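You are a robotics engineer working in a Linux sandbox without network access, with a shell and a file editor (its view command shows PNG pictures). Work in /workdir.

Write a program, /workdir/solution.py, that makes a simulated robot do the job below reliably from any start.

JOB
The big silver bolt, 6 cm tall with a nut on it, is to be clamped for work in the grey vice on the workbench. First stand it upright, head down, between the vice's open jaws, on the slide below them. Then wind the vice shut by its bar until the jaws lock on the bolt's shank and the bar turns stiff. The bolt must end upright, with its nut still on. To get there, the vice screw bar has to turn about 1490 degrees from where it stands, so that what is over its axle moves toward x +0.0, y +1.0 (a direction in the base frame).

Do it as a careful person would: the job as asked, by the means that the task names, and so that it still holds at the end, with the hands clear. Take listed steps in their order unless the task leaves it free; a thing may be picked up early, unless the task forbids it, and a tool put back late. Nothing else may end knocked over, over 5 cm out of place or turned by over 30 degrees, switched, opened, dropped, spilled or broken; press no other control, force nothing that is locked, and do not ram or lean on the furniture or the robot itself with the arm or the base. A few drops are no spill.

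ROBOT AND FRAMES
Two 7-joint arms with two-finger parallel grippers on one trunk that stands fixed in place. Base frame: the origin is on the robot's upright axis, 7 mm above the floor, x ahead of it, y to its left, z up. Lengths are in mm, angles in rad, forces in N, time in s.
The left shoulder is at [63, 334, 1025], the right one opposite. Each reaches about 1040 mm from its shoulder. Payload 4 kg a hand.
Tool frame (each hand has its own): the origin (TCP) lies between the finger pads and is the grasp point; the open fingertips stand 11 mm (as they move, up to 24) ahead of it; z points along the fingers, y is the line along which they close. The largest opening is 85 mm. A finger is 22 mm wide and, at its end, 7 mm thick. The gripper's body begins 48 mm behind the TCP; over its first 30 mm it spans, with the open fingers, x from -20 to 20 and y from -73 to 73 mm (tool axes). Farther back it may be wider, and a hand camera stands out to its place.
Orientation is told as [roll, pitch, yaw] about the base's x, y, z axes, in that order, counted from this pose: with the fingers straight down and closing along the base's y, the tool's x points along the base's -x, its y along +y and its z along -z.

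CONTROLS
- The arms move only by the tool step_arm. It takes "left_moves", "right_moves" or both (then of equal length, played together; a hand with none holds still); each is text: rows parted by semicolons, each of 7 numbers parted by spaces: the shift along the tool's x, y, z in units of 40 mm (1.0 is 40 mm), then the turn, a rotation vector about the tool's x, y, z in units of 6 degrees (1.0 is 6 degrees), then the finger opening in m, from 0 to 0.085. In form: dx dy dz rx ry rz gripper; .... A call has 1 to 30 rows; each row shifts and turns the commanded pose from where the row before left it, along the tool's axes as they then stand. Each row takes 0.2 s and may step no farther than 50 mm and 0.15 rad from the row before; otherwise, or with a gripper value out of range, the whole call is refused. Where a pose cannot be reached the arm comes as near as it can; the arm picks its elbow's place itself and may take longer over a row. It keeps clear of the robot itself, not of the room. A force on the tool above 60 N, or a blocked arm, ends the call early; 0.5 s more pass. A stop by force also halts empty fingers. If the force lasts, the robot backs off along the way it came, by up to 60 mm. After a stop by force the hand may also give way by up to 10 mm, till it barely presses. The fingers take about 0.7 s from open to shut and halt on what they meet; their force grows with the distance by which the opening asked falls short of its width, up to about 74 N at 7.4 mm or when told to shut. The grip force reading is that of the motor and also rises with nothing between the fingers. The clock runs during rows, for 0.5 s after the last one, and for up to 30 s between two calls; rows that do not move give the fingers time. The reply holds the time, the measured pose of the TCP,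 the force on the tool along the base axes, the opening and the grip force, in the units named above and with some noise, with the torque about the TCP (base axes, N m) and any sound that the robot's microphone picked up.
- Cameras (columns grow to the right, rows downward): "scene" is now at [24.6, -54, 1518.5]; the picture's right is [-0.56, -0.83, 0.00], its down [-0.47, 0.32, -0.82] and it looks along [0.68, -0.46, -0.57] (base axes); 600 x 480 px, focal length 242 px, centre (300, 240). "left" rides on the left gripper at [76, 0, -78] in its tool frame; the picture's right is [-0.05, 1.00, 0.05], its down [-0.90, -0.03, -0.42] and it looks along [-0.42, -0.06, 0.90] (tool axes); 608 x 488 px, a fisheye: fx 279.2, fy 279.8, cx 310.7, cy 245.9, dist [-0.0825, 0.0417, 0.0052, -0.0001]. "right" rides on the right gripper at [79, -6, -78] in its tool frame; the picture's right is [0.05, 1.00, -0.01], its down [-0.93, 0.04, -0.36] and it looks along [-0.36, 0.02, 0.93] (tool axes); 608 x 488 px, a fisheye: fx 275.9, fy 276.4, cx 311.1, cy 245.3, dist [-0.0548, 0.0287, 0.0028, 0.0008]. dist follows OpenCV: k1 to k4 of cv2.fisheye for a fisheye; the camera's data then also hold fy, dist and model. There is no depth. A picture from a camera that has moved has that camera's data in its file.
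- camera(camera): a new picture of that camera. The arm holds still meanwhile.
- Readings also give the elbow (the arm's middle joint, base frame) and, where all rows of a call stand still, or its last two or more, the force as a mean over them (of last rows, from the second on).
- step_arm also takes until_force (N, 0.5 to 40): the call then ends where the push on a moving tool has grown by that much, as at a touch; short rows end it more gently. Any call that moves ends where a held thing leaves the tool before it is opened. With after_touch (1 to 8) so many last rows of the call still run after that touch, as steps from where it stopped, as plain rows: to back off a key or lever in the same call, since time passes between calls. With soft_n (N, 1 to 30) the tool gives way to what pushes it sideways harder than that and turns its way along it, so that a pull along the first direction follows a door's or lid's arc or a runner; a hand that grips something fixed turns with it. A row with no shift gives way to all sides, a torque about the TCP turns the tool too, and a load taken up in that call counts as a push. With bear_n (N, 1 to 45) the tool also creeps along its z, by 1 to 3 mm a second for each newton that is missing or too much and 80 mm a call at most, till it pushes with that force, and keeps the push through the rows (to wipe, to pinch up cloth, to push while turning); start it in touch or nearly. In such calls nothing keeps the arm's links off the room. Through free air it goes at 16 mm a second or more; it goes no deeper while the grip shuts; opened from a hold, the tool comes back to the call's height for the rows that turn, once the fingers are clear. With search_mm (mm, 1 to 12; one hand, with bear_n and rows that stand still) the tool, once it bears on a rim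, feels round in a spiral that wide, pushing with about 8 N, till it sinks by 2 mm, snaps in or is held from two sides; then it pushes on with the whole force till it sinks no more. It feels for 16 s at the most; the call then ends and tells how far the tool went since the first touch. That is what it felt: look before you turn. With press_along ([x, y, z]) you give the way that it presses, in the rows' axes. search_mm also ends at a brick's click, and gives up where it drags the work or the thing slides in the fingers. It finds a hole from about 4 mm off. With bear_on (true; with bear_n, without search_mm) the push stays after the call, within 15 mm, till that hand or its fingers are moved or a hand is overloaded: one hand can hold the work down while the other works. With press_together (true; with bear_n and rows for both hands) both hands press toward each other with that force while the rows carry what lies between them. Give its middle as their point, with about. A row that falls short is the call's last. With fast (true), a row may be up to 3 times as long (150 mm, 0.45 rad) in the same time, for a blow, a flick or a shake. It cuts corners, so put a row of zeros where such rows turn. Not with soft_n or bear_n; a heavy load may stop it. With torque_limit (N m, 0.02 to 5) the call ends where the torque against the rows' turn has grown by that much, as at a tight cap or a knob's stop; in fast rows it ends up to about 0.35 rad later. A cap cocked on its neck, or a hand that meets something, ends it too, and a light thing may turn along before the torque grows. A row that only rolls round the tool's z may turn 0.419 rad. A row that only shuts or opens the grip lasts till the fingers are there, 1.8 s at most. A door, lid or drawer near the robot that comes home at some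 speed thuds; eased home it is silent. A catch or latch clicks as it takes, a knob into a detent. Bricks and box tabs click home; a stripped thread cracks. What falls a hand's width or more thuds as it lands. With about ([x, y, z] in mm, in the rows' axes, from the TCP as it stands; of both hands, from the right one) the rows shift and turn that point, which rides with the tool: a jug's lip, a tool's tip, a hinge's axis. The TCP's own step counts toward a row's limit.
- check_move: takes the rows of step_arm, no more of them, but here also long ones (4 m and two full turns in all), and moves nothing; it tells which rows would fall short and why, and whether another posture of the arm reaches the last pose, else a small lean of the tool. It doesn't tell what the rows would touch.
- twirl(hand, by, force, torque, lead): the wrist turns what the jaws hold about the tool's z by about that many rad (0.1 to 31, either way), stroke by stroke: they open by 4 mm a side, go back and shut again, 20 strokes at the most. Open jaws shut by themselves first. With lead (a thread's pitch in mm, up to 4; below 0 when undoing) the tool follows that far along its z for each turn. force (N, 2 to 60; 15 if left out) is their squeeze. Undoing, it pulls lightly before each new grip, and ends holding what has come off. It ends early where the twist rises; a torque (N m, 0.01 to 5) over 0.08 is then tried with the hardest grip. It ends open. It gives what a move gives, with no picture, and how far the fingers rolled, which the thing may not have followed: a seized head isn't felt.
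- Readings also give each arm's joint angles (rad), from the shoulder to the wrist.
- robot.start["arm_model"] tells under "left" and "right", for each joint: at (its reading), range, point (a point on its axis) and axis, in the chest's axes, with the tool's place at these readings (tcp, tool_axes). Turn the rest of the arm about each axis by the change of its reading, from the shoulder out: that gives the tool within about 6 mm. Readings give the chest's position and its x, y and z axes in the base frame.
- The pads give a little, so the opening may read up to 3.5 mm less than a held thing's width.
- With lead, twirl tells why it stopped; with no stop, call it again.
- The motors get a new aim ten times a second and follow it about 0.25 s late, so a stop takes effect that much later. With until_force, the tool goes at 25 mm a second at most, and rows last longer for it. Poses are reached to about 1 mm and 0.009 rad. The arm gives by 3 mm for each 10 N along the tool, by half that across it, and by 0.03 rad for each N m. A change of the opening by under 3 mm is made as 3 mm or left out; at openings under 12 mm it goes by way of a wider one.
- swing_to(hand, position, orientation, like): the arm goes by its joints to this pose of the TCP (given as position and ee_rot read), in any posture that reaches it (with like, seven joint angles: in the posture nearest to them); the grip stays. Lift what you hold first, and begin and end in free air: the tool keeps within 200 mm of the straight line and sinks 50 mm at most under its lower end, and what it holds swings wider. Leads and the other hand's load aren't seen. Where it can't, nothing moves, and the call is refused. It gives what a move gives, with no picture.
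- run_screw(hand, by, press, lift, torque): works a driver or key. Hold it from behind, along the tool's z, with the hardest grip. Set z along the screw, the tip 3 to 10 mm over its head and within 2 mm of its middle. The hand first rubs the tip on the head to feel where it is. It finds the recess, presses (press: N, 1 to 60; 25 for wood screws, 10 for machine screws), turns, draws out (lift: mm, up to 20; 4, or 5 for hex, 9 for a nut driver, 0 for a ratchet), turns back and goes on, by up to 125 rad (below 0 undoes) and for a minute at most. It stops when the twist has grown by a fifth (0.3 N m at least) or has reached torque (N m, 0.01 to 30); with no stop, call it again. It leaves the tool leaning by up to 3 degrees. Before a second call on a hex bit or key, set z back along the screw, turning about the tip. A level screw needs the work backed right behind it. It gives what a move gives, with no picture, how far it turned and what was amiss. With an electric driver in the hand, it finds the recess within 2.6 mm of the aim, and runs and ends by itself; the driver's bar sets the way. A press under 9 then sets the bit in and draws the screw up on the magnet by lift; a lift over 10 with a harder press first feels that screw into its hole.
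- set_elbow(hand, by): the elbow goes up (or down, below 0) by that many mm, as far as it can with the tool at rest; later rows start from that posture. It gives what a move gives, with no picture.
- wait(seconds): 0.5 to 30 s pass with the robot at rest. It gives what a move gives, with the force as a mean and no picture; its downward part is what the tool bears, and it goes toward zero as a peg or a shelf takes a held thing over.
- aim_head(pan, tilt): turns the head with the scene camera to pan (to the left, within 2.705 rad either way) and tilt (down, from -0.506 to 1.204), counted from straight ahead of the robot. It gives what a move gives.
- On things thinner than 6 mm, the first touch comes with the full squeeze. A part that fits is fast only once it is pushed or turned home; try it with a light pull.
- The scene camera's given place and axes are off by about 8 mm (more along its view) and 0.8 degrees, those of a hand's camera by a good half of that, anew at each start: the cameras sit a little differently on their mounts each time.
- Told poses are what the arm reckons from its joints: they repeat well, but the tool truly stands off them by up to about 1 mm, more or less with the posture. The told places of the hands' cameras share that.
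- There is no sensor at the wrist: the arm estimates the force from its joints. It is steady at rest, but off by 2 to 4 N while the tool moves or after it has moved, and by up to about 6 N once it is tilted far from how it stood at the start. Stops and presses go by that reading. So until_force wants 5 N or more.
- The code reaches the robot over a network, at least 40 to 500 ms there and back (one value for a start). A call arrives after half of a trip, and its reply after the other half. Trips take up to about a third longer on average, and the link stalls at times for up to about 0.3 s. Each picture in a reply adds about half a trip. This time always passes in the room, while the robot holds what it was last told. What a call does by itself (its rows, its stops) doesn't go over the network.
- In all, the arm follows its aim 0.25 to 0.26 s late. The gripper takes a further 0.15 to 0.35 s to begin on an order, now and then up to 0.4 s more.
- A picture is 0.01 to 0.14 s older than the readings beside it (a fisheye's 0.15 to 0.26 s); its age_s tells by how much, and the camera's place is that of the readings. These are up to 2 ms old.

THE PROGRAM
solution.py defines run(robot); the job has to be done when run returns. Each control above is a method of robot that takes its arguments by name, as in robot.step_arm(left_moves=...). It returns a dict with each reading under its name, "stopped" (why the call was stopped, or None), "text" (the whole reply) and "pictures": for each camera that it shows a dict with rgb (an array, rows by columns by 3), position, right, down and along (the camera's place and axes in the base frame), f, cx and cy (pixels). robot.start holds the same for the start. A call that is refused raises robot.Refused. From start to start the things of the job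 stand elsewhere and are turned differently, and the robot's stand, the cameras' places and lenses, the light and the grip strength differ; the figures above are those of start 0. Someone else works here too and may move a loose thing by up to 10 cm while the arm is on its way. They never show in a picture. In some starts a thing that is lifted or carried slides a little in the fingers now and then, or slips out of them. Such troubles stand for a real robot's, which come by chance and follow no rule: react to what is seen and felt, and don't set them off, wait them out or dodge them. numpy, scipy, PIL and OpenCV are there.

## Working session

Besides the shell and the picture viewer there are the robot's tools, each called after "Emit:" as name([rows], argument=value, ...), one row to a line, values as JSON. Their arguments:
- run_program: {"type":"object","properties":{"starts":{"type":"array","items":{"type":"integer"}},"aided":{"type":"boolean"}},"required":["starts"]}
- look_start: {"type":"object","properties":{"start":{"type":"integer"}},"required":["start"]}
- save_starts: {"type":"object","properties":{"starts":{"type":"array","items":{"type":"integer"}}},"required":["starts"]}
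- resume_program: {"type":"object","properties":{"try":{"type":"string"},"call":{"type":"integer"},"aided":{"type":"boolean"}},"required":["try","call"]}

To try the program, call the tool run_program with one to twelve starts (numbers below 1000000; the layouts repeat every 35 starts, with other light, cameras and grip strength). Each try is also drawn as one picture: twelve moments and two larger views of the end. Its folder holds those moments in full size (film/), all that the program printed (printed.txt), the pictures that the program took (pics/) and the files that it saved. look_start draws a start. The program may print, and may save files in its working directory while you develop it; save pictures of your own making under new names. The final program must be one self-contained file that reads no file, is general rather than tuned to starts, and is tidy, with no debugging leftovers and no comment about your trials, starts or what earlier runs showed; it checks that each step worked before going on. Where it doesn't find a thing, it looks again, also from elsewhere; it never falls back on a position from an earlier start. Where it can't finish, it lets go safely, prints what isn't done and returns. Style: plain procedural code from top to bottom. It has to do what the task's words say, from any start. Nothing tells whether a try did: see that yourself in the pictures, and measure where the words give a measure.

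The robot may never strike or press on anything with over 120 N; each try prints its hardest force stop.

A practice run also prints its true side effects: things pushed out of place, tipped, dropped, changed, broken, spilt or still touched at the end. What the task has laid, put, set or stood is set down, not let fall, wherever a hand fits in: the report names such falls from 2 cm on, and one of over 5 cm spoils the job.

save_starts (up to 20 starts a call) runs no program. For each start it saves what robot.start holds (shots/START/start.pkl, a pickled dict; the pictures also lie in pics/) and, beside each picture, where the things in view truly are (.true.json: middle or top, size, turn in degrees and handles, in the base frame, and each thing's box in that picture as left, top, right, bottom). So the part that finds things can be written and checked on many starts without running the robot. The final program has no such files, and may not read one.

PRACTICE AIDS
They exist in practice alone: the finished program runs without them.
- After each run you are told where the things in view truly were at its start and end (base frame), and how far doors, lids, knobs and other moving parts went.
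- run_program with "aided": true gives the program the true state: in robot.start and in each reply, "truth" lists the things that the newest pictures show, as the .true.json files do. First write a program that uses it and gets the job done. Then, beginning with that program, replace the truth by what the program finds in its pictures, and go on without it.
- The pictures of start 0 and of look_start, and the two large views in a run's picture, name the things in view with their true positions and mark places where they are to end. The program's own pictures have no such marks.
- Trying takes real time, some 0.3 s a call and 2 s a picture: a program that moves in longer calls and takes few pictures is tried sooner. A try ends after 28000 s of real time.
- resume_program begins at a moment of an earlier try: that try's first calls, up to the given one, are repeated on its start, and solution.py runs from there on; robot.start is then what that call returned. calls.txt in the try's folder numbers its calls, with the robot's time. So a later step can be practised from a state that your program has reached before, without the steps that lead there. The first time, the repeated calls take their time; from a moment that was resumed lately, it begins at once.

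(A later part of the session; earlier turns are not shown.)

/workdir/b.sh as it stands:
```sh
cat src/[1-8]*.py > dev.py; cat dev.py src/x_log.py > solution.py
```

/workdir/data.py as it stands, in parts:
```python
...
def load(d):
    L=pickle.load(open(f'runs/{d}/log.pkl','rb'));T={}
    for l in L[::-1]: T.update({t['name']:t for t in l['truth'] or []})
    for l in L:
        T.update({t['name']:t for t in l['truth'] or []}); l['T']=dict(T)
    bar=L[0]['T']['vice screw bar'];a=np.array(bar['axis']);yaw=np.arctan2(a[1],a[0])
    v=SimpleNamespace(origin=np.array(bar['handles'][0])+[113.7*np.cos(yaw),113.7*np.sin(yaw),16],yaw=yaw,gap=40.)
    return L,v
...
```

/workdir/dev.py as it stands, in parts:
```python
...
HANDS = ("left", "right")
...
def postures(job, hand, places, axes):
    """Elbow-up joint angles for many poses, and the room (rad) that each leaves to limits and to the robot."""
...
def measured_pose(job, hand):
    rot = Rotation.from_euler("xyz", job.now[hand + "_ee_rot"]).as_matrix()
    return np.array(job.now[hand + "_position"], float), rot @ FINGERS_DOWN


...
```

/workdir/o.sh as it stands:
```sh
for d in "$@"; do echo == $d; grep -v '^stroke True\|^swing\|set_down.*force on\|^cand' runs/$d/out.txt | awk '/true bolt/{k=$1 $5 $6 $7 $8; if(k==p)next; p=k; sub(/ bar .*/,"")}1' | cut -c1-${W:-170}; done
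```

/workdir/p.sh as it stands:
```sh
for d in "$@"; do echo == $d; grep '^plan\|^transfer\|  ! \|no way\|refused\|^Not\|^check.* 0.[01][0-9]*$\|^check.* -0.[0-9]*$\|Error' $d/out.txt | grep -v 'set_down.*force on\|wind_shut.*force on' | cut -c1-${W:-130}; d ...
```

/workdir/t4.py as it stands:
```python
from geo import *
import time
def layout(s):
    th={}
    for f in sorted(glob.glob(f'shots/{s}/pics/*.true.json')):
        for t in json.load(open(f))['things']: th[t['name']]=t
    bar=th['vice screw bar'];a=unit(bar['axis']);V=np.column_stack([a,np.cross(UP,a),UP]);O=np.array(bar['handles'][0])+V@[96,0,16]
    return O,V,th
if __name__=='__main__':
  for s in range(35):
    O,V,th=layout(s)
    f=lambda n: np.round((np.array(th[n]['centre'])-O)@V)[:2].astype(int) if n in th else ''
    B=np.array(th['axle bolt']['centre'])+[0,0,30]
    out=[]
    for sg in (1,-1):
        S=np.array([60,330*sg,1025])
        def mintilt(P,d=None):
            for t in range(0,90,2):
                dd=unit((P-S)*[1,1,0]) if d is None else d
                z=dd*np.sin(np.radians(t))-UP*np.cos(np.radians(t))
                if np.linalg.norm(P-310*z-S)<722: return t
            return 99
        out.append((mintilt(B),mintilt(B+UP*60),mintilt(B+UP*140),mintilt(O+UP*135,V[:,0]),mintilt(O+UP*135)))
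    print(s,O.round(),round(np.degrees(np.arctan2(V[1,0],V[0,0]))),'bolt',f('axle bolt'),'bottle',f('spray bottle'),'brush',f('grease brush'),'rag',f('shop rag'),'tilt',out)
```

```bash
cd /workdir && cat src/30_pictures.py src/35_vice.py src/40_bolt.py; cat t18.py; ls runs | tail -30
```

```text
# ---------------------------------------------------------------- pictures

def fisheye_radius(picture, angles):
    return angles * np.polyval([*picture["dist"][::-1], 1], angles * angles)


def project(view, points):
    picture, seen = view.picture, (points - view.place) @ view.axes
    if "dist" in picture:
        off_axis = np.hypot(seen[..., 0], seen[..., 1]) + 1e-9
        scale = fisheye_radius(picture, np.minimum(np.arctan2(off_axis, seen[..., 2]), 1.6)) / off_axis
    else:
        scale = 1 / np.maximum(seen[..., 2], 1)
    focal = [picture["f"], picture.get("fy", picture["f"])]
    return seen[..., :2] * scale[..., None] * focal + [picture["cx"], picture["cy"]]


def sight_lines(picture, pixels):
    """Unit rays of a fisheye's pixels, in the camera's axes."""
    flat = (pixels - [picture["cx"], picture["cy"]]) / [picture["f"], picture["fy"]]
    table = np.linspace(0, 1.6, 1000)
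    angles = np.interp(np.linalg.norm(flat, axis=1), fisheye_radius(picture, table), table)
    return np.column_stack([unit(flat) * np.sin(angles)[:, None], np.cos(angles)])


def sample(image, pixels):
    return ndimage.map_coordinates(image, [pixels[..., 1], pixels[..., 0]], order=1)


def make_view(camera, picture, pose=None, opening=None):
    """A picture with its log brightness, its tints free of colour cast, and fields of doubled edge angles."""
    rgb = np.asarray(picture["rgb"], np.float32)
    brightness = np.log(rgb.mean(2) + 20)
    tint = cv2.GaussianBlur(np.log(rgb + 20) - brightness[..., None], (0, 0), 1.2)
    tint -= np.median(tint[(rgb.min(2) > 50) & (rgb.max(2) < 245)], axis=0)
    colour = np.ptp(tint, axis=2)
    white = 1.25 + (brightness - np.percentile(brightness, 95)) / 0.55 - 3 * np.maximum(colour - 0.1, 0)
    slope = ndimage.gaussian_filter(brightness, 0.9, (0, 1)) + 1j * ndimage.gaussian_filter(brightness, 0.9, (1, 0))
    edges = slope ** 2 / (np.abs(slope) + 0.005) / (np.abs(slope) + 0.04)
    told = np.array(picture["position"], float), np.column_stack([picture[k] for k in ("right", "down", "along")])
    return SimpleNamespace(camera=camera, picture=picture, told=told, place=told[0], axes=told[1], pose=pose,
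                           opening=opening, rgb=rgb, brightness=ndimage.gaussian_filter(brightness, 1.2),
                           tint=tint, colour=colour, white=np.clip(white, 0, 1),
                           edges={"sharp": edges, "blurred": ndimage.gaussian_filter(edges, 2.0)})


def mounted(view, mount):
    """The camera's place and axes, given its shift and turn on its bracket."""
    place, axes = view.told
    return place + axes @ mount[:3], axes @ Rotation.from_rotvec(mount[3:]).as_matrix()


def look(job, camera):
    job.now = job.robot.wait(seconds=0.5)
    picture = job.robot.camera(camera=camera)["pictures"][camera]
    if camera not in HANDS:
        return make_view(camera, picture)
    view = make_view(camera, picture, measured_pose(job, camera), job.now[camera + "_opening"])
    view.place, view.axes = mounted(view, job.mount.get(camera, np.zeros(6)))
    return view


def find_mount(views):
    """How a hand's camera truly sits: so that sight lines to features that the views share meet."""
    sift = cv2.SIFT_create(contrastThreshold=0.02)
    features = [sift.detectAndCompute(view.rgb.mean(2).astype(np.uint8), None) for view in views]
    matches = []
    for i, j in itertools.combinations([k for k, (spots, _) in enumerate(features) if len(spots) > 10], 2):
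        for best, second in cv2.BFMatcher().knnMatch(features[i][1], features[j][1], k=2):
            a, b = features[i][0][best.queryIdx].pt, features[j][0][best.trainIdx].pt
            if best.distance < 0.7 * second.distance and math.dist(a, b) > 3 \
                    and math.dist(views[i].place, views[j].place) > 25:
                matches.append((i, j, *a, *b))
    if len(matches) < 60:
        return None
    matches = np.array(matches)
    first, second = matches[:, :2].T.astype(int)
    rays = [sight_lines(views[0].picture, matches[:, k:k + 2] - 0.25) for k in (2, 4)]
    spread = np.array([5, 5, 8, 0.01, 0.01, 0.01])

    def misses(mount):
        places, axes = map(np.array, zip(*[mounted(view, mount) for view in views]))
        a, b = np.einsum("nij,nj->ni", axes[first], rays[0]), np.einsum("nij,nj->ni", axes[second], rays[1])
        normals = np.cross(unit(places[first] - places[second]), [a, b])
        pixels = views[0].picture["f"] * (normals[0] * b).sum(1) / np.sqrt((normals ** 2).sum((0, 2)))
        return np.concatenate([pixels, 0.3 * mount / spread])

    mount = np.zeros(6)
    for tolerance in (4, 1, 0.4):
        mount = least_squares(misses, mount, loss="cauchy", f_scale=tolerance, x_scale=spread).x
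    return mount


def edge_support(view, points, directions, field):
    """From -1 to 1: how well the picture shows an edge at each point that runs in its direction."""
    pixels = project(view, points)
    along = unit(project(view, points + directions) - pixels) @ [1, 1j]
    return -(sample(view.edges[field], pixels) * np.conj(along) ** 2).real


def in_sight(view, points):
    """Whether each point is in the picture, and not behind the camera's own hand."""
    pixels = project(view, points)
    seen = ((pixels > 8) & (pixels < np.array(view.brightness.shape[::-1]) - 8)).all(-1)
    if view.pose:
        place, axes = view.pose
        seen &= unit(points - view.place) @ view.axes[:, 2] > 0.5
        seen &= ~hidden((view.place - place) @ axes, (points - place) @ axes, hand_blocks(view.opening)[:9])
    return seen


# ---------------------------------------------------------------- finding the vice

def placed(poses, points):
    """Points of the vice's frame for rows of (x, y, z, yaw)."""
    ahead, left = level(poses[:, 3])[:, None], level(poses[:, 3] + math.pi / 2)[:, None]
    return poses[:, None, :3] + points[..., :1] * ahead + points[..., 1:2] * left + points[..., 2:] * UP


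def vice_support(views, poses, edges, field):
    points, directions = placed(poses, edges[0]), placed(poses * [0, 0, 0, 1], edges[1])
    return np.mean([edge_support(view, points, directions, field).mean(1) for view in views], 0)


def bench_edge_contrast(views, lines):
    """For rows of (distance, height, yaw): along how much of that line white bench lies behind it, but not before."""
    poses = np.column_stack([lines[:, :1] * level(lines[:, 2])[:, :2], lines[:, 1:]])
    total = 0
    for view in views:
        behind, before = (project(view, placed(poses, grid([BENCH_EDGE + side], range(-1000, 1001, 50), [BENCH_Z])))
                          for side in (14, -14))
        step = np.clip(sample(view.brightness, behind) - sample(view.brightness, before), -0.4, 0.4)
        total += (step * sample(view.white, behind) * (sample(view.brightness, before) > 0)).mean(1)
    return total


def vice_candidates(views):
    """Rough poses of dark grey things with a vice's edges on the bench's rim, the likeliest first."""
    lines = grid(range(100, 1000, 12), range(860, 981, 20), np.radians(np.arange(-120, 120, 1.5)))
    scores = in_parts(lambda rows: bench_edge_contrast(views, rows), lines)
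    poses, rims = [], []
    for index in peaks(lines * [1, 0, 600], scores, 150, 3):
        (distance, height, yaw), rim = climb(lambda rows: bench_edge_contrast(views, rows), lines[index], [6, 10, 0.01])
        places = ([distance, 0, height] + grid(range(-30, 31, 5), range(-900, 901, 5), range(-30, 31, 10))) @ turn(UP, yaw).T
        poses.extend([*place, yaw] for place in places if np.linalg.norm(place[:2]) < 1050)
        rims.extend([rim] * (len(poses) - len(rims)))

    def likeness(rows):
        base = placed(rows, grid([10, 50, 90], [-70, -50, 50, 70], [-48]))
        beside = placed(rows, grid([10, 50, 90], [-140, -110, 110, 140], [BENCH_Z]))
        return sum(in_sight(view, rows[:, :3]) * (
            sample(view.white, project(view, beside)).mean(1)
            - sample(view.white + 2 * view.colour, project(view, base)).mean(1)
            + 2 * vice_support([view], rows, FIXED_EDGES, "sharp")) for view in views)

    poses = np.array(poses)
    scores = in_parts(likeness, poses) * np.sqrt(np.maximum(rims, 0))
    print('cand', np.round(scores[peaks(poses[:, :2], scores, 150, 3)], 2))  #DBG
    return poses[peaks(poses[:, :2], scores, 150, 3)]


def measure_gap(views, vice, gaps):
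    """The likeliest of these openings of the jaws, and how well the pictures bear it out."""
    poses = np.array([[*from_vice(vice, [-gap, 0, 0]), vice.yaw] for gap in gaps])
    support = vice_support(views, poses, MOVING_EDGES, "sharp")
    return gaps[support.argmax()], support.max()


def fit_vice(views, rough):
    """The vice whose edges best fit close views, near a rough pose. None if it isn't there."""
    shifts = grid(range(-24, 25, 3), range(-24, 25, 4), range(-24, 25, 6)) @ turn(UP, rough[3]).T
    poses = rough + np.array([[*shift, yaw] for shift in shifts for yaw in (-0.04, 0, 0.04)])
    scores = vice_support(views, poses, FIXED_EDGES, "blurred")
    fits = [climb(lambda rows: vice_support(views, rows, FIXED_EDGES, "sharp"), poses[index], [1, 1, 2, 0.012])
            for index in peaks(poses[:, :3], scores, 5, 5)]
    pose, support = max(fits, key=lambda fit: fit[1])
    vice = SimpleNamespace(origin=pose[:3], yaw=pose[3])
    vice.gap, jaw_support = measure_gap(views, vice, np.arange(5, 85, 0.25))
    print('fit', round(support, 2), round(jaw_support, 2), np.round(pose - rough, 2))  #DBG
    return vice if min(support, jaw_support) > 0.3 else None


# ---------------------------------------------------------------- finding the bolt

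# A bolt's pose is (x, y, z, heading, tilt) in the vice's frame: the middle of its bare shank,
# and the way from head to tip.
SHANK_MIDDLE = (NUT_TOP + BOLT_HEIGHT) / 2
RIM = np.radians(range(15, 360, 30))
# The parts of its outline, as rows of: height, radius, angle from the side that faces the camera,
# whether the outline runs round the bolt there, weight.
OUTLINE_PARTS = [grid(range(28, 58, 7), [SHANK / 2 - 0.5], [-math.pi / 2], [0], [7]),
                 grid(range(28, 58, 7), [SHANK / 2 - 0.5], [math.pi / 2], [0], [7]),
                 grid([4, 11, 19], [NUT_RADIUS], [-math.pi / 2, math.pi / 2], [0], [4]),
                 grid([BOLT_HEIGHT], [TIP_RADIUS], RIM, [1], [4]),
                 np.vstack([grid([NUT_TOP], [NUT_RADIUS - 0.5], RIM, [1], [2]),
                            grid([0], [NUT_RADIUS], RIM[np.cos(RIM) > 0], [1], [3])])]
OUTLINE = np.vstack(OUTLINE_PARTS)


def bolt_axes(poses):
    return level(poses[..., 3]) * np.sin(poses[..., 4:]) + UP * np.cos(poses[..., 4:])


def sees(view, vice, places):
    """Whether the view shows these points of the vice's frame."""
    return in_sight(view, from_vice(vice, places)) & ~hidden(to_vice(vice, view.place), places, vice_blocks(vice.gap))


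def bolt_support(views, vice, poses, field, outline=OUTLINE):
    """How well the views that can see each pose show a bolt's outline there, with no strong colour inside it."""
    middles, axes = from_vice(vice, poses[:, None, :3]), bolt_axes(poses[:, None]) @ turn(UP, vice.yaw).T
    height, radius, angle, on_rim, weight = outline.T[..., None]
    total, count = 0, 0
    for view in views:
        toward = unit(view.place - middles)
        side = unit(np.cross(axes, toward))
        outward = np.cos(angle) * np.cross(side, axes) + np.sin(angle) * side
        directions = np.where(on_rim, np.cross(axes, outward), axes)
        points = middles + (height - SHANK_MIDDLE) * axes + radius * outward
        shares = weight[:, 0] * np.sqrt(1.001 - (directions * toward).sum(2) ** 2)
        support = (shares * edge_support(view, points, directions, field)).sum(1) / shares.sum(1)
        colour = sample(view.colour, project(view, middles + axes * grid([-36, -24, -8, 10])))
        seen = sees(view, vice, poses[:, :3])
        total += seen * (support - 1.5 * np.maximum(colour - 0.09, 0).mean(1))
        count += seen
    return total / (0.7 * count + 0.3 * len(views))


def shank_contrast(views, vice, places):
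    """How much the shank's width round each place is darker than its surroundings, and free of colour."""
    middles, total = from_vice(vice, places[:, None]), 0
    for view in views:
        ring = level(RIM[::2]) @ view.axes.T
        inner, outer = project(view, middles + 5 * ring), project(view, middles + 20 * ring)
        darker = np.sort(sample(view.brightness, outer))[:, 2] - np.sort(sample(view.brightness, inner))[:, 1]
        total += np.clip(darker, -0.1, 0.4) - np.maximum(sample(view.colour, inner).mean(1) - 0.15, 0)
    return total


def fit_bolt(views, vice, pose):
    """The best pose near this one and its likeness to the bolt, in which the weakest part of the outline counts."""
    lying = pose[4] > 0
    height_is_free = lying and len(views) > 1
    pose, support = climb(lambda rows: bolt_support(views, vice, rows, "sharp"), pose,
                          [1.5, 1.5, 1.5 * height_is_free, 0.1 * lying, 0.1 * height_is_free], 3)
    if lying and (pose[2] < BENCH_Z + 4 or abs(math.cos(pose[4])) > 0.55):
        return pose, 0.0
    weakest = min(bolt_support(views, vice, pose[None], "sharp", part)[0] for part in OUTLINE_PARTS)
    return pose, support + 0.5 * weakest - 0.1 * lying


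def bolt_candidates(views, vice, centre, reach):
    """Poses, with their likeness, of what may be the bolt standing or lying on the bench, the likeliest first."""
    spots = np.asarray(centre)[:2] + grid(*[np.arange(-reach, reach + 1, 3)] * 2)
    spots = np.column_stack([spots, np.full(len(spots), BENCH_Z)])
    spots = spots[(spots[:, 0] > BENCH_EDGE - 20) & (clearance(spots[:, None], vice_blocks(vice.gap)) > 3)]
    found = []
    for height, ways in ((SHANK_MIDDLE, [(0, 0)]), (NUT_RADIUS - 1, np.radians(grid(range(0, 360, 15), [90])))):
        places = spots + height * UP
        contrast = in_parts(lambda rows: shank_contrast(views, vice, rows), places)
        poses = np.array([[*place, *way] for place in places[np.argsort(-contrast)[:16000 // len(ways)]] for way in ways])
        scores = in_parts(lambda rows: bolt_support(views, vice, rows, "blurred"), poses)
        found += [fit_bolt(views, vice, poses[index])
                  for index in peaks(np.hstack([poses[:, :3], 12 * bolt_axes(poses)]), scores, 15, 5)]
    return sorted(found, key=lambda fit: -fit[1])


def find_tip(views, vice):
    """The pose of a bolt that stands upright on the slide, found by its round tip between the jaws, or None."""
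    def roundness(rows):
        points, directions = from_vice(vice, rows[:, None] + TIP_RADIUS * level(RIM)), level(RIM + vice.yaw)
        support = np.mean([edge_support(view, points, np.cross(UP, directions), "sharp") for view in views], 0)
        return support.mean(1) - 0.5 * support.std(1)

    tips = grid(np.arange(-vice.gap + 2, -1), range(-24, 25), BOLT_HEIGHT + np.array([-3, 0, 3]))
    tip, support = climb(roundness, tips[roundness(tips).argmax()], [0.5, 0.5, 1], 2)
    print('tip', tip, round(support, 2))  #DBG
    return np.array([*tip[:2], SHANK_MIDDLE, 0, 0]) if support > 0.28 and abs(tip[2] - BOLT_HEIGHT) < 10 else None


# ---------------------------------------------------------------- the rest of the bench

def bottle_blocks(views, vice):
    """A box round the spray bottle, the tall thing near the vice, known by its green collar over a white neck."""
    spots = grid(range(0, 650, 6), range(-500, 500, 6), [BENCH_Z])
    neck, collar = grid([0], [0], [140, 160, 180]), 10 * level(RIM[::2]) + 218 * UP
    points = from_vice(vice, spots[:, None] + np.vstack([neck, collar]))
    green = sum(np.clip(sample(view.tint[..., 1] - view.tint[..., ::2].max(2), project(view, points)) / 0.2, 0, 1)
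                for view in views)
    likeness = green[:, len(neck):].mean(1) - green[:, :len(neck)].mean(1)
    if likeness.max() < 1.5:
        return np.empty((0, 2, 3))
    return spots[likeness.argmax()] + [[[-50, -50, 0], [50, 50, 275]]]


def bare_spots(views, vice, bolt):
    """Spots of the bench with nothing round them but the bolt, if that."""
    spots = grid(range(50, 400, 20), range(-500, 300, 20), [BENCH_Z])
    places = spots[:, None] + np.vstack([radius * level(RIM) for radius in (8, 22, 36)])
    white, count = 0, 0
    for view in views:
        seen = sees(view, vice, places)
        white += seen * sample(view.white, project(view, from_vice(vice, places)))
        count += seen
    under_bolt = np.linalg.norm(places[..., None, :] - bolt[:3] - bolt_axes(bolt) * grid([-32, -12, 8]), axis=-1)
    return spots[((white > 0.45 * count) | (under_bolt.min(2) < 22)).all(1)]


from dev import *
import dev,time,pickle,sys
from t4 import layout
np.set_printoptions(suppress=True,precision=2,legacy='1.25')
def mk(s):
    d=pickle.load(open(f'shots/{s}/start.pkl','rb'))
    O,V,th=layout(s); vice=SimpleNamespace(origin=O+17.7*V[:,0],yaw=bearing(V[:,0]),gap=40.)
    job=SimpleNamespace(robot=SimpleNamespace(start=d),now=d,lens={h:np.array([77,0,-78.]) for h in HANDS},vice=vice,hand='left')
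    b=to_vice(vice,th['spray bottle']['centre'])*[1,1,0]+BENCH_Z*UP if 'spray bottle' in th else np.array([420,-200,BENCH_Z]);job.bottle=b+np.array([[[-50,-50,0],[50,50,275]]])
    return job,th
def spots(views,vice,bolt):
    g=grid(range(50,270,20),range(-140,130,20),[BENCH_Z]);return np.vstack([g,grid([50,70,90],[-260,-280],[BENCH_Z])])
dev.bare_spots=spots
if __name__=='__main__':
  for s in map(int,sys.argv[2:]):
    rng=np.random.default_rng(s)
    job,th=mk(s);b=to_vice(job.vice,th['axle bolt']['centre']);t=time.time();r='';bad=[]
    while len(r)<8:
        lying=sys.argv[1]=='L'
        pose=np.r_[b[:2]+rng.uniform(30,100)*level(rng.uniform(0,6.3))[:2],-51 if lying else -20.5,rng.uniform(0,6.3)*lying,1.63*lying]
        pts=pose[:3]+bolt_axes(pose)*grid([-30,-10,10])
        if clearance(pts,vice_blocks(40))<13 or clearance(pts,job.bottle)<8 or pts[:,0].min()<0: continue
        p=None if lying else plan_into_vice(job,pose)
        if p: r+='V';continue
        p=plan_onto_bench(job,pose,[])
        r+='-' if p is None else 'E' if p.width>20 else 'SL'[int(p.way[3][4]>0)]
        if p is None: bad.append(pose.round(1))
    print(s,b.round(),r,round(time.time()-t),bad,job.bottle[0].mean(0).round() if bad else '',flush=True)
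013_start29
013_start30
013_start31
014_start24
015_start17
015_start24
015_start26
015_start28
015_start32
015_start33
015_start34
015_start7
016_start0
016_start1
016_start10
016_start14
016_start15
016_start20
016_start3
016_start4
016_start5
016_start9
017_start0
017_start22
017_start25
017_start3
017_start36
017_start37
017_start40
017_start48
```

```bash
cd /workdir && W=200 sh o.sh 017_start37 | uniq -c | head -50; W=150 sh o.sh 017_start3 | uniq -c | head -120
```

```text
      1 == 017_start37
      1 fit 0.53 0.44 [-1.86 -3.85  9.25  0.01]
      1     find_bolt 77.3 true bolt [231.2 -70.7 -32.1] 0
      1 bolt [232.4375 -71.0625] 4 [([231.6, -71.1, -20.5, 0.0, 0.0], 0.46), ([223.2, -61.0, -20.5, 0.0, 0.0], 0.14), ([281.7, -143.3, -52.2, 6.3, 1.3], 0.11), ([363.2, -269.3, -20.5, 0.0, 0.0], 0.1)]
      1 plan left (16.0, 0.21, 45, array([206.6, -77.9, -34. ,   0.2,   1.6]), -0.61) 12.9
      1     still_there 106.8 true bolt [231.2 -70.7 -32.1] 0
      1 check [-0.4  0.2  0.   0.   0. ] 0.46
      1 check [-0.4  0.4  0.   0.   0. ] 0.7
      1 seated [-0.  -0.1 -8.7]
      1 transfer True [210. -72. 127.]
      1     find_bolt 142.8 true bolt [193.5 -87.4 -50.1] 91
      1 bolt [209.59949967 -72.18351187] 4 [([204.1, -83.9, -47.6, 0.3, 1.5], 0.54), ([203.9, -83.5, -46.1, 3.4, 1.5], 0.3), ([179.7, -81.2, -48.9, 3.3, 1.4], 0.22), ([281.9, -143.5, -53.4, 6.3, 1.3], 0.14)]
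      1 plan left (16.0, 1.01, 45, array([ 170. , -100. ,  -20.5,    4.5,    0. ]), -0.42) 20
      1 no way
      1 bolt [204.09949967 -83.87101187] 4 [([204.4, -83.9, -47.9, 0.3, 1.5], 0.54), ([202.0, -76.8, -48.5, 0.4, 1.5], 0.42), ([204.6, -83.2, -43.6, 3.4, 1.6], 0.33), ([-21.2, 125.1, -20.5, 0.0, 0.0], 0.25)]
      1 plan left (16.0, 1.01, 45, array([ 170. , -100. ,  -20.5,    4.5,    0. ]), -0.42) 20
      1 seated [-0.   0.4  1.2]
      1 transfer True [180. -83. 127.]
      1     find_bolt 235.6 true bolt [ 169.8 -100.8  -32.1] 0
      1 no way
      1 bolt [180.42615464 -83.42655147] 3 [([169.5, -100.9, -20.5, 0.0, 0.0], 0.53), ([144.9, -142.2, -54.5, 3.6, 1.6], 0.13), ([205.1, 108.3, -20.5, 0.0, 0.0], 0.12), ([31.1, 102.5, -20.5, 0.0, 0.0], 0.1)]
      1 plan left [-30.  20.] 20
      5 no way
      1 bolt [ 169.48865464 -100.92655147] 0 []
      4 no way
      1 bolt [170.  80.] 0 []
      4 no way
      1 bolt [ 170. -330.] 0 []
      4 no way
      1 bolt [ 380. -120.] 0 []
      4 no way
      1 bolt [380.  80.] 0 []
      4 no way
      1 bolt [ 380. -330.] 0 []
      4 no way
      1 bolt [  50 -200] 0 []
      4 no way
      1 bolt [ 50 130] 0 []
      1 no way
      1    ! lift_clear 254.2  [  -0.8    0.5 -110.4] [ 48. -85. 163.] [-1.0, 2.2, 3.2] 84.8 [0.902, 1.14, 0.925, 0.04, -0.157, 1.925, -1.36]
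      1 Not done: the bolt is not to be found on the bench; it is not in the vice, and the vice is not wound shut.
      1 == 017_start3
      1 fit 0.54 0.55 [-0.94  1.9   5.38  0.  ]
      1     find_bolt 81.1 true bolt [ 273.4 -123.6  -33.6] 0
      1 bolt [ 272.75  -124.125] 4 [([273.2, -123.6, -20.5, 0.0, 0.0], 0.35), ([218.7, -192.1, -20.5, 0.0, 0.0], 0.19), ([119.9, 43.8, -20.5, 0.0, 0.0], 0.13)
      1 plan left (16.0, 0.04, 45, array([ 171. , -168.9,  -34. ,    4.2,    1.6]), -0.71) 20
      1     still_there 111.9 true bolt [ 273.4 -123.6  -33.6] 0
      1 check [-1.3 -1.5  0.   0.   0. ] 0.56
      1 check [-1.9 -0.8  0.   0.   0. ] 0.45
      1    ! set_down 133.2  [ 0.8 -0.5  4.2] [ 165. -170.  -35.] [-1.4, 2.3, 6.7] 14.4 [0.937, 1.225, 0.195, 0.546, 0.513, 1.738, 0.314]
      1 seated [  0.8  -0.5 -10.8]
      1    ! let_go 137.3  [-0.3  0.  -4.5] [ 164. -170.    0.] [-0.4, 1.0, -1.0] 32.0 [0.932, 1.201, 0.201, 0.482, 0.518, 1.81, 0.372]
      1    ! let_go 138.6  [  0.5   1.2 -42.4] [ 166. -170.   85.] [2.0, 0.8, -0.4] 32.0 [0.904, 1.223, 0.236, 0.154, 0.55, 2.053, 0.565]
      1 transfer True [ 166. -170.   85.]
      1     find_bolt 147.1 true bolt [ 181.9 -158.6  -47.6] 82
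      1 bolt [ 165.72297062 -169.81228573] 4 [([176.0, -168.4, -46.8, 4.1, 1.3], 0.44), ([-19.6, -78.2, -20.5, 0.0, 0.0], 0.15), ([136.6, -154.1, -20.5, 0.0, 
      1 plan right (16.0, 0.04, 45, array([ 170. , -100. ,  -20.5,    4.5,    0. ]), -0.57) 20
      1 fit 0.55 0.55 [-1.77  0.59 -0.5  -0.01]
      1     find_bolt 233.8 true bolt [ 184.3 -158.5  -47.1] 82
      1 bolt [ 175.97297062 -168.37478573] 4 [([178.2, -165.2, -45.1, 4.0, 1.3], 0.43), ([191.7, -147.4, -42.5, 0.9, 1.3], 0.22), ([194.8, -141.4, -20.5, 0.0,
      1 plan right (16.0, 0.04, 45, array([ 170. , -100. ,  -20.5,    4.5,    0. ]), -0.57) 20
      1    ! take_bolt 270.8 row 2 (right hand): force on [ 1.5 -0.7  8.9] [ 178. -168.  -25.] [-1.4, -1.1, 0.7] 32.0 
      1     find_bolt 284.3 true bolt [ 185.7 -157.1  -47.1] 82
      1 bolt [ 178.16047062 -165.24978573] 4 [([178.7, -164.6, -45.5, 4.1, 1.4], 0.45), ([184.7, -160.4, -20.5, 0.0, 0.0], 0.15), ([293.0, -366.9, -52.2, 3.8,
      1 plan right (16.0, 0.04, 45, array([ 170. , -100. ,  -20.5,    4.5,    0. ]), -0.57) 20
      1    ! take_bolt 321.6 row 2 (right hand): force on [ 2.6 -1.2  9.1] [ 179. -169.  -24.] [-0.4, 1.2, 1.0] 32.0 
      1     find_bolt 335.3 true bolt [ 188.5 -155.6  -47.1] 82
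      1 bolt [ 178.66047062 -164.56228573] 4 [([182.0, -162.4, -44.2, 4.1, 1.4], 0.46), ([306.3, 50.4, -50.2, 0.2, 1.9], 0.29), ([195.5, -144.6, -44.2, 0.9, 1
      1 plan right (16.0, 0.04, 45, array([ 170. , -100. ,  -20.5,    4.5,    0. ]), -0.57) 20
      1    ! take_bolt 372.6 row 2 (right hand): force on [2.3 1.  8. ] [ 183. -164.  -25.] [0.6, -0.8, 1.0] 31.6 
      1     find_bolt 386.6 true bolt [ 192.  -153.4  -47.1] 82
      1 bolt [ 181.97297062 -162.37478573] 4 [([185.5, -160.4, -44.8, 4.1, 1.4], 0.44), ([201.6, -135.1, -20.5, 0.0, 0.0], 0.15), ([295.2, -359.9, -51.7, 3.6,
      1 plan right (16.0, 0.04, 45, array([ 170. , -100. ,  -20.5,    4.5,    0. ]), -0.57) 20
      1    ! take_bolt 424.2  [ 3.5 -1.   8.9] [ 186. -165.  -24.] [0.1, -1.7, 10.9] 32.4 [0.264, 0.819, -0.152, 1.22, -0.386, 1.035, 1.55]
      1    ! take_bolt 427.4  [-0.4  1.2 -7.8] [ 139. -180.  138.] [0.1, 0.8, 0.3] 32.0 [0.216, 0.618, -0.134, 1.052, -0.367, 1.414, 1.447]
      1     find_bolt 437.9 true bolt [ 189.7 -145.7  -51.1] 90
      1 bolt [ 185.47297062 -160.37478573] 4 [([182.2, -152.0, -52.6, 3.9, 1.6], 0.47), ([202.5, -131.2, -20.5, 0.0, 0.0], 0.16), ([343.1, -93.7, -20.5, 0.0, 
      1 plan right (16.0, 0.04, 45, array([ 170. , -100. ,  -20.5,    4.5,    0. ]), -0.57) 20
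      1    ! transfer 482.4 row 16 (right hand): the held thing left the tool [ 6.7 -7.1 -1.6] [175. -91.  32.] [0.3, -1.4, 1.7] 0.0 
      1 transfer False [175. -91. 127.]
      1     find_bolt 497.2 true bolt [ 227.2 -148.4  -52.1] 97
      1 bolt [174.83963733 -91.46961634] 4 [([222.6, -160.2, -50.9, 4.5, 1.6], 0.47), ([336.4, -326.3, -20.5, 0.0, 0.0], 0.12), ([165.0, -299.1, -20.5, 0.0, 0
      1 plan right (16.0, 0.92, 45, array([ 170. , -100. ,  -20.5,    0.3,    0. ]), -0.57) 20
      1    ! set_grip 544.2 row 1 (right hand): the held thing left the tool [0.8 0.2 4.8] [ 215. -171.  -25.] [-1.3, 0.5, 0.2] 0.0 
      1     find_bolt 555.5 true bolt [ 231.4 -145.4  -52.1] 97
      1 bolt [ 222.58963733 -160.15711634] 4 [([229.7, -156.1, -53.9, 4.7, 1.6], 0.54), ([231.3, -126.5, -20.5, 0.0, 0.0], 0.25), ([231.7, -199.4, -20.5, 0.0,
      1 plan right (16.0, 1.36, 45, array([ 170. , -100. ,  -50. ,    4.5,    1.6]), -0.71) 20.0
      1 bolt [ 229.65213733 -156.09461634] 4 [([228.7, -156.3, -49.4, 4.6, 1.6], 0.54), ([230.3, -126.9, -20.5, 0.0, 0.0], 0.18), ([228.7, -156.5, -46.4, 1.5,
      1 plan right (16.0, 0.92, 45, array([ 170. , -100. ,  -20.5,    0.3,    0. ]), -0.57) 20
      1    ! set_grip 664.7 row 1 (right hand): the held thing left the tool [0.3 0.3 1.5] [ 222. -167.  -28.] [-0.5, -0.4, 0.6] 0.0 
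      1     find_bolt 676.3 true bolt [ 249.6 -138.   -52.1] 91
      1 bolt [ 228.65213733 -156.34461634] 4 [([250.7, -148.7, -52.1, 4.8, 1.5], 0.67), ([250.2, -148.7, -48.7, 1.7, 1.6], 0.35), ([135.8, 20.4, -20.5, 0.0, 0
      1 plan right (60.0, 1.46, 45, array([ 170. , -100. ,  -50. ,    4.5,    1.6]), -0.97) 18.6
      1    ! transfer 732.3 row 6 (right hand): the held thing left the tool [-0.4  0.5  0.1] [171. -88.  10.] [-0.7, -0.8, 1.6] 12.9 
      1 transfer False [ 247. -137.  127.]
      1     find_bolt 749.1 true bolt [195.  -98.2 -52.1] 97
      1 bolt [ 247.18293249 -136.86756535] 4 [([190.3, -107.3, -57.7, 4.4, 1.6], 0.55), ([191.1, -108.1, -46.6, 1.3, 1.6], 0.37), ([395.8, -244.7, -39.9, 4.8,
      1 plan left (16.0, 1.36, 45, array([ 170. , -100. ,  -50. ,    4.5,    1.6]), -0.71) 20
      2 refused it found no way there; nothing moved
      1 no way
      1 fit 0.55 0.57 [ 2.   -0.69 -1.25  0.01]
      1     find_bolt 834.1 true bolt [193.  -98.3 -50.9] 97
      1 bolt [ 190.30793249 -107.30506535] 4 [([190.2, -110.6, -52.8, 4.4, 1.6], 0.62), ([189.7, -110.6, -51.9, 1.2, 1.6], 0.41), ([387.7, -82.6, -20.5, 0.0, 
      1 plan right (16.0, 0.04, 45, array([ 170. , -100. ,  -20.5,    4.5,    0. ]), -0.57) 20
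      1 fit 0.55 0.55 [-2.11  0.67  1.62 -0.01]
      1     find_bolt 920.6 true bolt [194.9 -98.7 -52.5] 97
      1 bolt [ 190.24543249 -110.55506535] 4 [([190.9, -107.6, -55.6, 4.4, 1.7], 0.53), ([190.4, -107.8, -49.2, 1.2, 1.4], 0.37), ([187.7, -109.5, -20.5, 0.0,
      1 plan right (16.0, 0.04, 45, array([ 170. , -100. ,  -20.5,    4.5,    0. ]), -0.57) 20
      1    ! transfer 960.5 row 9 (right hand): the held thing left the tool [ 0.6 -0.4 -1.3] [ 187. -122.    9.] [-0.2, 0.4, 0.6] 0.0 
      1 transfer False [ 187. -122.  127.]
      1     find_bolt 975.7 true bolt [ 185.1 -104.5  -52.5] 97
      1 bolt [ 187.27609227 -122.01662648] 4 [([191.7, -113.1, -51.9, 5.4, 1.6], 0.55), ([191.5, -113.3, -49.4, 2.2, 1.5], 0.37), ([169.6, -87.6, -20.5, 0.0, 
      1 plan right (16.0, 0.48, 45, array([ 170. , -100. ,  -50. ,    4.5,    1.6]), -1.0) 20
      1 seated [ 0.3  0.5 -1.9]
      1 transfer True [171. -99. 127.]
      1     find_bolt 1055.5 true bolt [174.2 -89.9 -52.5] 97
      1 bolt [170.69503063 -99.2928857 ] 4 [([170.4, -99.9, -53.8, 4.4, 1.6], 0.59), ([169.7, -100.3, -49.6, 1.3, 1.6], 0.37), ([167.1, -102.5, -20.5, 0.0, 0.
      1 plan right (16.0, 0.04, 45, array([ 170. , -100. ,  -20.5,    4.5,    0. ]), -0.57) 20
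      1    ! transfer 1100.2 row 18 (right hand): the held thing left the tool [0.3 0.3 1. ] [176. -81.  35.] [0.7, -0.6, 2.2] 0.0 
      1 transfer False [176. -81. 127.]
      1     find_bolt 1120.1 true bolt [ 145.5 -177.5  -52.5] 97
      1 bolt [175.55505172 -80.66548129] 4 [([143.4, -189.9, -49.6, 4.7, 1.6], 0.41), ([146.2, -171.1, -20.5, 0.0, 0.0], 0.25), ([145.1, -160.0, -20.5, 0.0, 0
      1 bolt [ 143.43005172 -189.85298129] 4 [([143.6, -190.5, -49.4, 4.6, 1.5], 0.54), ([145.8, -167.4, -41.6, 1.4, 1.5], 0.17), ([141.9, -180.9, -20.5, 0.0,
      1 plan right (16.0, 0.04, 45, array([ 170. , -100. ,  -20.5,    4.5,    0. ]), -0.57) 20
      1 seated [0.2 0.6 2. ]
      1 transfer True [174. -85. 127.]
      1     find_bolt 1227.7 true bolt [172.9 -98.4 -33.5] 0
      1 bolt [174.43971012 -85.00207132] 4 [([172.1, -97.1, -20.5, 0.0, 0.0], 0.48), ([232.5, -195.7, -57.9, 0.1, 1.4], 0.15), ([-20.8, -88.8, -20.5, 0.0, 0.0
      1 plan right [0. 8.] 20
      1     still_there 1263.3 true bolt [172.9 -98.4 -33.5] 0
      1 check [-0.2  0.   0.   0.   0. ] 0.59
      1 check [ 0.8 -0.2  0.   0.   0. ] 0.58
      1    ! transfer 1273.7 row 16 (right hand): the held thing left the tool [ -0.4   0.5 -72.4] [171. -96.  69.] [0.6, -0.8, -0.8] 0.0 
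      1 transfer False [171. -96. 127.]
      1     find_bolt 1285.4 true bolt [ 179.8 -159.1  -51.5] 91
      1 bolt [170.92109634 -96.45935534] 4 [([180.8, -170.6, -56.0, 4.9, 1.4], 0.55), ([174.8, -138.0, -20.5, 0.0, 0.0], 0.24), ([232.9, -195.0, -56.4, 0.1, 1
      1 plan right (16.0, 0.31, 45, array([ 170. , -100. ,  -20.5,    0.8,    0. ]), -0.26) 20
      1 seated [ 0.  -0.4  2. ]
      1 transfer True [ 155. -115.  127.]
      2 no way
      1     find_bolt 1359.1 true bolt [ 163.2 -105.7  -33.5] 0
      1 bolt [ 154.81892032 -115.24152581] 2 [([162.8, -104.8, -20.5, 0.0, 0.0], 0.49), ([-26.2, -49.5, -20.5, 0.0, 0.0], 0.22), ([-19.8, -109.1, -20.5, 0.0, 
      1 plan right [0. 8.] 20
      1     still_there 1380.5 true bolt [ 163.2 -105.7  -33.5] 0
      1 check [-0.2  0.2  0.   0.   0. ] 0.58
      1 check [0.8 0.  0.  0.  0. ] 0.55
      1    ! transfer 1393.7 row 30 (right hand): the held thing left the tool [-0.4 -0.2  0.8] [ 161. -105.  143.] [-0.8, -0.9, 0.7] 0.0 
      1 transfer False [ 161. -105.  143.]
      1     find_bolt 1405.1 true bolt [ 211.  -159.9  -51.5] 90
      1 bolt [ 161.11313004 -104.64799363] 4 [([222.6, -157.2, -51.3, 0.2, 1.4], 0.56), ([223.3, -157.0, -50.2, 3.4, 1.7], 0.29), ([195.9, -152.1, -52.8, 3.2,
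      1 plan left (16.0, 0.91, 45, array([ 170. , -100. ,  -20.5,    0.8,    0. ]), -0.57) 16.4
      2 refused it found no way there; nothing moved
      1 no way
      1 fit 0.54 0.56 [ 1.98 -0.86 -2.12  0.01]
      1     find_bolt 1480.3 true bolt [ 208.3 -160.2  -49.4] 90
      1 bolt [ 222.55063004 -157.21049363] 4 [([220.8, -159.9, -51.9, 0.2, 1.5], 0.57), ([220.4, -159.5, -44.2, 3.3, 1.6], 0.31), ([191.4, -165.5, -20.5, 0.0,
      1 plan left (16.0, 0.31, 45, array([ 170. , -100. ,  -50. ,    0.3,    1.6]), -0.97) 14.7
      1 seated [ 0.6  0.2 -2.4]
      1 transfer True [ 173. -100.  127.]
      1     find_bolt 1556.0 true bolt [ 159.7 -102.7  -50.4] 97
      1 bolt [172.79460965 -99.66867495] 4 [([171.0, -100.3, -52.6, 0.3, 1.6], 0.53), ([171.6, -99.0, -44.8, 3.4, 1.5], 0.33), ([147.8, -96.5, -47.4, 3.3, 1.3
```

```bash
cd /workdir && sh b.sh && cat > t22.py <<'E'
from dev import *
import dev,pickle,sys
np.set_printoptions(suppress=True,precision=2,legacy='1.25')
L=pickle.load(open('runs/017_start37/log.pkl','rb'))
e=L[-1]; d=pickle.load(open('shots/2/start.pkl','rb'))
job=SimpleNamespace(robot=SimpleNamespace(start=d),now=e['now'],vice=SimpleNamespace(**e['vice']),bottle=e['bottle'],hand='left',aim={},lens={h:np.array([77,0,-78.]) for h in HANDS})
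for e in L[-12:]:
    job.now=e['now']; p=measured_pose(job,'left')
    print(e['tag'],e['now']['clock'],np.array(e['now']['left_joint angles']),postures(job,'left',*p))
E
python t22.py
```

```text
still_there 110.6 [ 0.74  0.79  0.43  1.54  0.47  0.17 -0.98] (array([ 0.49,  0.77,  0.  ,  1.53,  1.25,  0.36, -1.59]), array(0.21))
find_bolt 142.8 [ 0.21  0.8  -0.03  0.69 -0.19  1.44  1.36] (array([ 0.22,  0.8 ,  0.  ,  0.69, -0.21,  1.44,  1.36]), array(0.45))
find_bolt 147.2 [ 0.5   0.68  0.31  1.   -0.23  1.19  0.14] (array([ 0.36,  0.67,  0.  ,  0.99, -0.01,  1.18,  0.01]), array(0.76))
find_bolt 151.6 [ 0.67  0.27  0.39  1.8  -0.35  0.41 -0.27] (array([ 0.35,  0.27,  0.  ,  1.79, -0.04,  0.39, -0.55]), array(0.24))
find_bolt 156.6 [ 0.98  1.09  0.83  0.42 -0.03  1.66 -1.4 ] (array([ 0.83,  1.06,  0.  ,  0.39,  0.7 ,  1.72, -1.56]), array(0.16))
find_bolt 174.8 [ 0.24  0.82  0.04  0.64 -0.24  1.47  1.37] (array([ 0.23,  0.83,  0.  ,  0.63, -0.21,  1.46,  1.36]), array(0.4))
find_bolt 179.2 [ 0.52  0.7   0.32  0.96 -0.24  1.22  0.14] (array([ 0.38,  0.7 ,  0.  ,  0.95, -0.  ,  1.2 ,  0.01]), array(0.71))
find_bolt 183.6 [ 1.15  0.78  0.69  1.05  0.19  1.17 -0.65] (array([ 0.85,  0.72,  0.  ,  1.03,  0.71,  1.3 , -0.92]), array(0.74))
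find_bolt 188.2 [ 0.97  0.85  0.81  0.79 -0.17  1.37 -1.56] (array([ 0.7 ,  0.79,  0.  ,  0.76,  0.47,  1.41, -1.84]), array(0.53))
find_bolt 235.6 [-0.04  0.48 -0.06  1.46 -0.72  0.92  1.97] (array([-0.  ,  0.48,  0.  ,  1.46, -0.75,  0.94,  2.  ]), array(0.79))
find_bolt 240.6 [ 0.62  0.68  0.47  1.02 -0.35  1.2   0.2 ] (array([ 0.41,  0.66,  0.  ,  1.01, -0.  ,  1.17,  0.01]), array(0.77))
find_bolt 246.1 [ 1.05  1.1   0.92  0.44 -0.1   1.65 -1.38] (array([ 0.88,  1.05,  0.  ,  0.42,  0.71,  1.71, -1.57]), array(0.18))
```

```bash
cd /workdir && W=130 sh p.sh runs/017_start3 | tail -32; grep 'true bolt' runs/017_start3/out.txt | tail -1; cat t4.py | head -20; ls shots | wc -l
```

```text
no way
plan right (60.0, 1.2, 80, array([ 170. , -100. ,  -50. ,    0.3,    1.6]), -1.0) 3.7
plan left (16.0, 1.36, 80, array([ 170. , -100. ,  -50. ,    4.5,    1.6]), -0.71) 5.2
refused it found no way there; nothing moved
refused it found no way there; nothing moved
no way
plan right (60.0, 1.2, 80, array([ 170. , -100. ,  -50. ,    0.3,    1.6]), -1.0) 3.4
plan left (16.0, 1.36, 80, array([ 170. , -100. ,  -50. ,    4.5,    1.6]), -0.71) 5.4
refused it found no way there; nothing moved
refused it found no way there; nothing moved
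no way
plan right (60.0, 1.2, 45, array([ 170. , -100. ,  -50. ,    0.3,    1.6]), -1.0) 4.4
plan left (16.0, 1.36, 80, array([ 170. , -100. ,  -50. ,    4.5,    1.6]), -0.71) 5.7
refused it found no way there; nothing moved
refused it found no way there; nothing moved
no way
plan right (60.0, 1.2, 80, array([ 170. , -100. ,  -50. ,    0.3,    1.6]), -1.0) 4.2
plan left (16.0, 1.36, 80, array([ 170. , -100. ,  -50. ,    4.5,    1.6]), -0.71) 5.2
refused it found no way there; nothing moved
refused it found no way there; nothing moved
no way
plan right (60.0, 1.2, 80, array([ 170. , -100. ,  -50. ,    0.3,    1.6]), -1.0) 3.8
plan left (16.0, 1.36, 80, array([ 170. , -100. ,  -50. ,    4.5,    1.6]), -0.71) 4.3
refused it found no way there; nothing moved
refused it found no way there; nothing moved
no way
plan right (60.0, 1.2, 80, array([ 170. , -100. ,  -50. ,    0.3,    1.6]), -1.0) 4.3
plan left (16.0, 1.36, 80, array([ 170. , -100. ,  -50. ,    4.5,    1.6]), -0.71) 5.6
refused it found no way there; nothing moved
refused it found no way there; nothing moved
no way
Not done: the bolt could not be stood between the jaws; it is not in the vice, and the vice is not wound shut.
    find_bolt 3099.6 true bolt [133.9 -95.6 -51.6] 90 bar 2280.0 [-113.6   -1.4  -17.6]
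from geo import *
import time
def layout(s):
    th={}
    for f in sorted(glob.glob(f'shots/{s}/pics/*.true.json')):
        for t in json.load(open(f))['things']: th[t['name']]=t
    bar=th['vice screw bar'];a=unit(bar['axis']);V=np.column_stack([a,np.cross(UP,a),UP]);O=np.array(bar['handles'][0])+V@[96,0,16]
    return O,V,th
if __name__=='__main__':
  for s in range(35):
    O,V,th=layout(s)
    f=lambda n: np.round((np.array(th[n]['centre'])-O)@V)[:2].astype(int) if n in th else ''
    B=np.array(th['axle bolt']['centre'])+[0,0,30]
    out=[]
    for sg in (1,-1):
        S=np.array([60,330*sg,1025])
        def mintilt(P,d=None):
            for t in range(0,90,2):
                dd=unit((P-S)*[1,1,0]) if d is None else d
                z=dd*np.sin(np.radians(t))-UP*np.cos(np.radians(t))
35
```

```bash
cd /workdir && tail -22 runs/017_start0/out.txt | cut -c1-200;  tail -14 runs/015_start7/out.txt | cut -c1-200
```

```text
    wind_shut 306.5 true bolt [-10.7   0.5  31.5] 0 bar 1761.6 [-105.7    0.1  -14.5]
stroke True False [ 54. -26.] 32.0 0.46 [-0.145, 0.005, 0.134, 1.967, -0.089, 0.918, 0.311]
    wind_shut 325.5 true bolt [-7.7  0.6 31.5] 0 bar 1581.0 [-101.7    0.2  -14.5]
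stroke True False [ 54. -26.] 29.5 0.46 [-0.089, 0.012, 0.188, 1.963, -0.091, 0.915, 0.311]
    wind_shut 344.1 true bolt [-6.7  0.6 31.5] 2 bar 1401.4 [-98.7   0.2 -14.5]
stroke True False [ 54. -26.] 26.25 0.47 [-0.04, 0.019, 0.237, 1.955, -0.094, 0.916, 0.311]
    wind_shut 363.2 true bolt [-6.7  0.6 31.5] 3 bar 1221.6 [-96.7   0.3 -14.5]
stroke True False [ 54. -26.] 23.25 0.48 [0.007, 0.026, 0.281, 1.95, -0.096, 0.916, 0.309]
    wind_shut 381.7 true bolt [-6.7  0.6 32.5] 3 bar 1041.7 [-93.7   0.3 -14.5]
stroke True False [ 54. -26.] 20.0 0.45 [0.091, 0.031, 0.368, 1.946, -0.101, 0.915, 0.312]
    wind_shut 400.8 true bolt [-6.7  0.6 32.5] 3 bar 861.4 [-89.7   0.4 -14.5]
stroke True False [ 54. -26.] 17.25 0.47 [0.166, 0.042, 0.449, 1.936, -0.112, 0.916, 0.323]
   ! wind_shut 415.5 row 20 (right hand): force on [ 2.6 -3.6 48.2] [-94.  50.  22.] [-0.3, -0.3, 0.5] 0.0 
   ! wind_shut 417.2 row 3 (right hand): force on [ 2.5 -1.7 36.9] [-95.  52.  11.] [0.4, -0.5, 0.7] 0.0 
    wind_shut 420.0 true bolt [-6.6 -0.4 31.5] 0 bar 717.0 [-87.7   0.4 -14.5]
stroke False True [52. 11.] 15.0 0.48 [0.241, 0.049, 0.529, 1.925, -0.115, 0.929, 0.33]
    bolt_between_jaws 428.8 true bolt [-6.6 -0.4 31.5] 0 bar 717.0 [-87.7   0.4 -14.5]
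    bolt_between_jaws 435.4 true bolt [-6.6 -0.4 31.5] 0 bar 717.0 [-87.7   0.4 -14.5]
    bolt_between_jaws 442.0 true bolt [-6.6 -0.4 31.5] 0 bar 717.0 [-87.7   0.4 -14.5]
tip [-7.    -1.125 61.5  ] 0.5
swing [0. 0. 0.] 0.66 -0.44 0.18
Done: the bolt stands clamped in the vice.
stroke True False [ 54. -27.] 23.0 0.54 [0.264, 0.421, -0.08, 1.426, -0.112, 0.974, 0.426]
    wind_shut 334.4 true bolt [-6.9 -0.9 31.2] 4 bar 1046.0 [-94.2   0.3 -15.7]
stroke True False [ 54. -27.] 20.5 0.55 [0.283, 0.426, -0.058, 1.417, -0.124, 0.977, 0.433]
    wind_shut 353.7 true bolt [-6.9 -0.9 31.2] 4 bar 865.7 [-91.3   0.5 -15.7]
stroke True False [ 54. -27.] 17.25 0.58 [0.297, 0.431, -0.037, 1.405, -0.134, 0.986, 0.44]
   ! wind_shut 369.1 row 24 (right hand): force on [-2.8  0.6 20.3] [-101.   56.   -6.] [-1.4, 0.5, -0.4] 0.0 
    wind_shut 372.4 true bolt [-7.6 -0.2 30.2] 0 bar 702.8 [-87.8   0.1 -15.7]
stroke False True [56. -6.] 14.25 0.61 [0.307, 0.442, -0.016, 1.396, -0.148, 0.988, 0.449]
    bolt_between_jaws 380.1 true bolt [-7.6 -0.2 30.2] 0 bar 702.8 [-87.8   0.1 -15.7]
    bolt_between_jaws 386.8 true bolt [-7.6 -0.2 30.2] 0 bar 702.8 [-87.8   0.1 -15.7]
    bolt_between_jaws 393.4 true bolt [-7.6 -0.2 30.2] 0 bar 702.8 [-87.8   0.1 -15.7]
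tip [-7.125 -0.25  59.5  ] 0.53
swing [0. 0. 0.] 0.29 -0.45 0.42
Done: the bolt stands clamped in the vice.
```

```bash
cd /workdir && for f in runs/01[0-7]*/out.txt; do awk -v f=$f '/^bolt/{b=$0; sub(/^[^(]*\(/,"",b); sub(/\).*/,"",b)} /^plan .* \(/{p=$2 " " $3 $4; st=($0 ~ / 0\. *\]\)/)?"S":"L"; ly=(b ~ /0.0, 0.0\]/)?"standing":"lying"; next} /^plan/{p=""} p&&ly=="lying"&&/^transfer|! set_grip|! take_bolt|^no way/{print p, st, $1,$2, f; p=""}' $f; done | sort -k2 | awk '{print $2,$3,$4,$5}' | uniq -c
```

```text
      6 (16.0,0.04, S ! take_bolt
     10 (16.0,0.04, S transfer False
      5 (16.0,0.04, S transfer True
      1 (16.0,0.13, S transfer True
      1 (16.0,0.31, L transfer True
      2 (16.0,0.31, S transfer True
      4 (16.0,0.48, L ! take_bolt
      2 (16.0,0.48, L transfer True
      1 (16.0,0.91, S ! set_grip
      1 (16.0,0.91, S no way
      2 (16.0,0.92, S ! set_grip
      1 (16.0,0.92, S transfer True
      1 (16.0,1.01, S no way
      1 (16.0,1.01, S transfer True
      9 (16.0,1.36, L no way
      1 (60.0,1.46, L transfer False
      2 (60.0,1.46, L transfer True
      1 (60.0,1.99, L transfer True
      1 (False,0.24, L transfer False
      1 (False,0.24, L transfer True
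      2 (False,0.41, L transfer False
      1 (False,0.59, L transfer True
      1 (True,0.11, L transfer True
      1 (True,0.24, L transfer False
      1 (True,0.71, L transfer True
```

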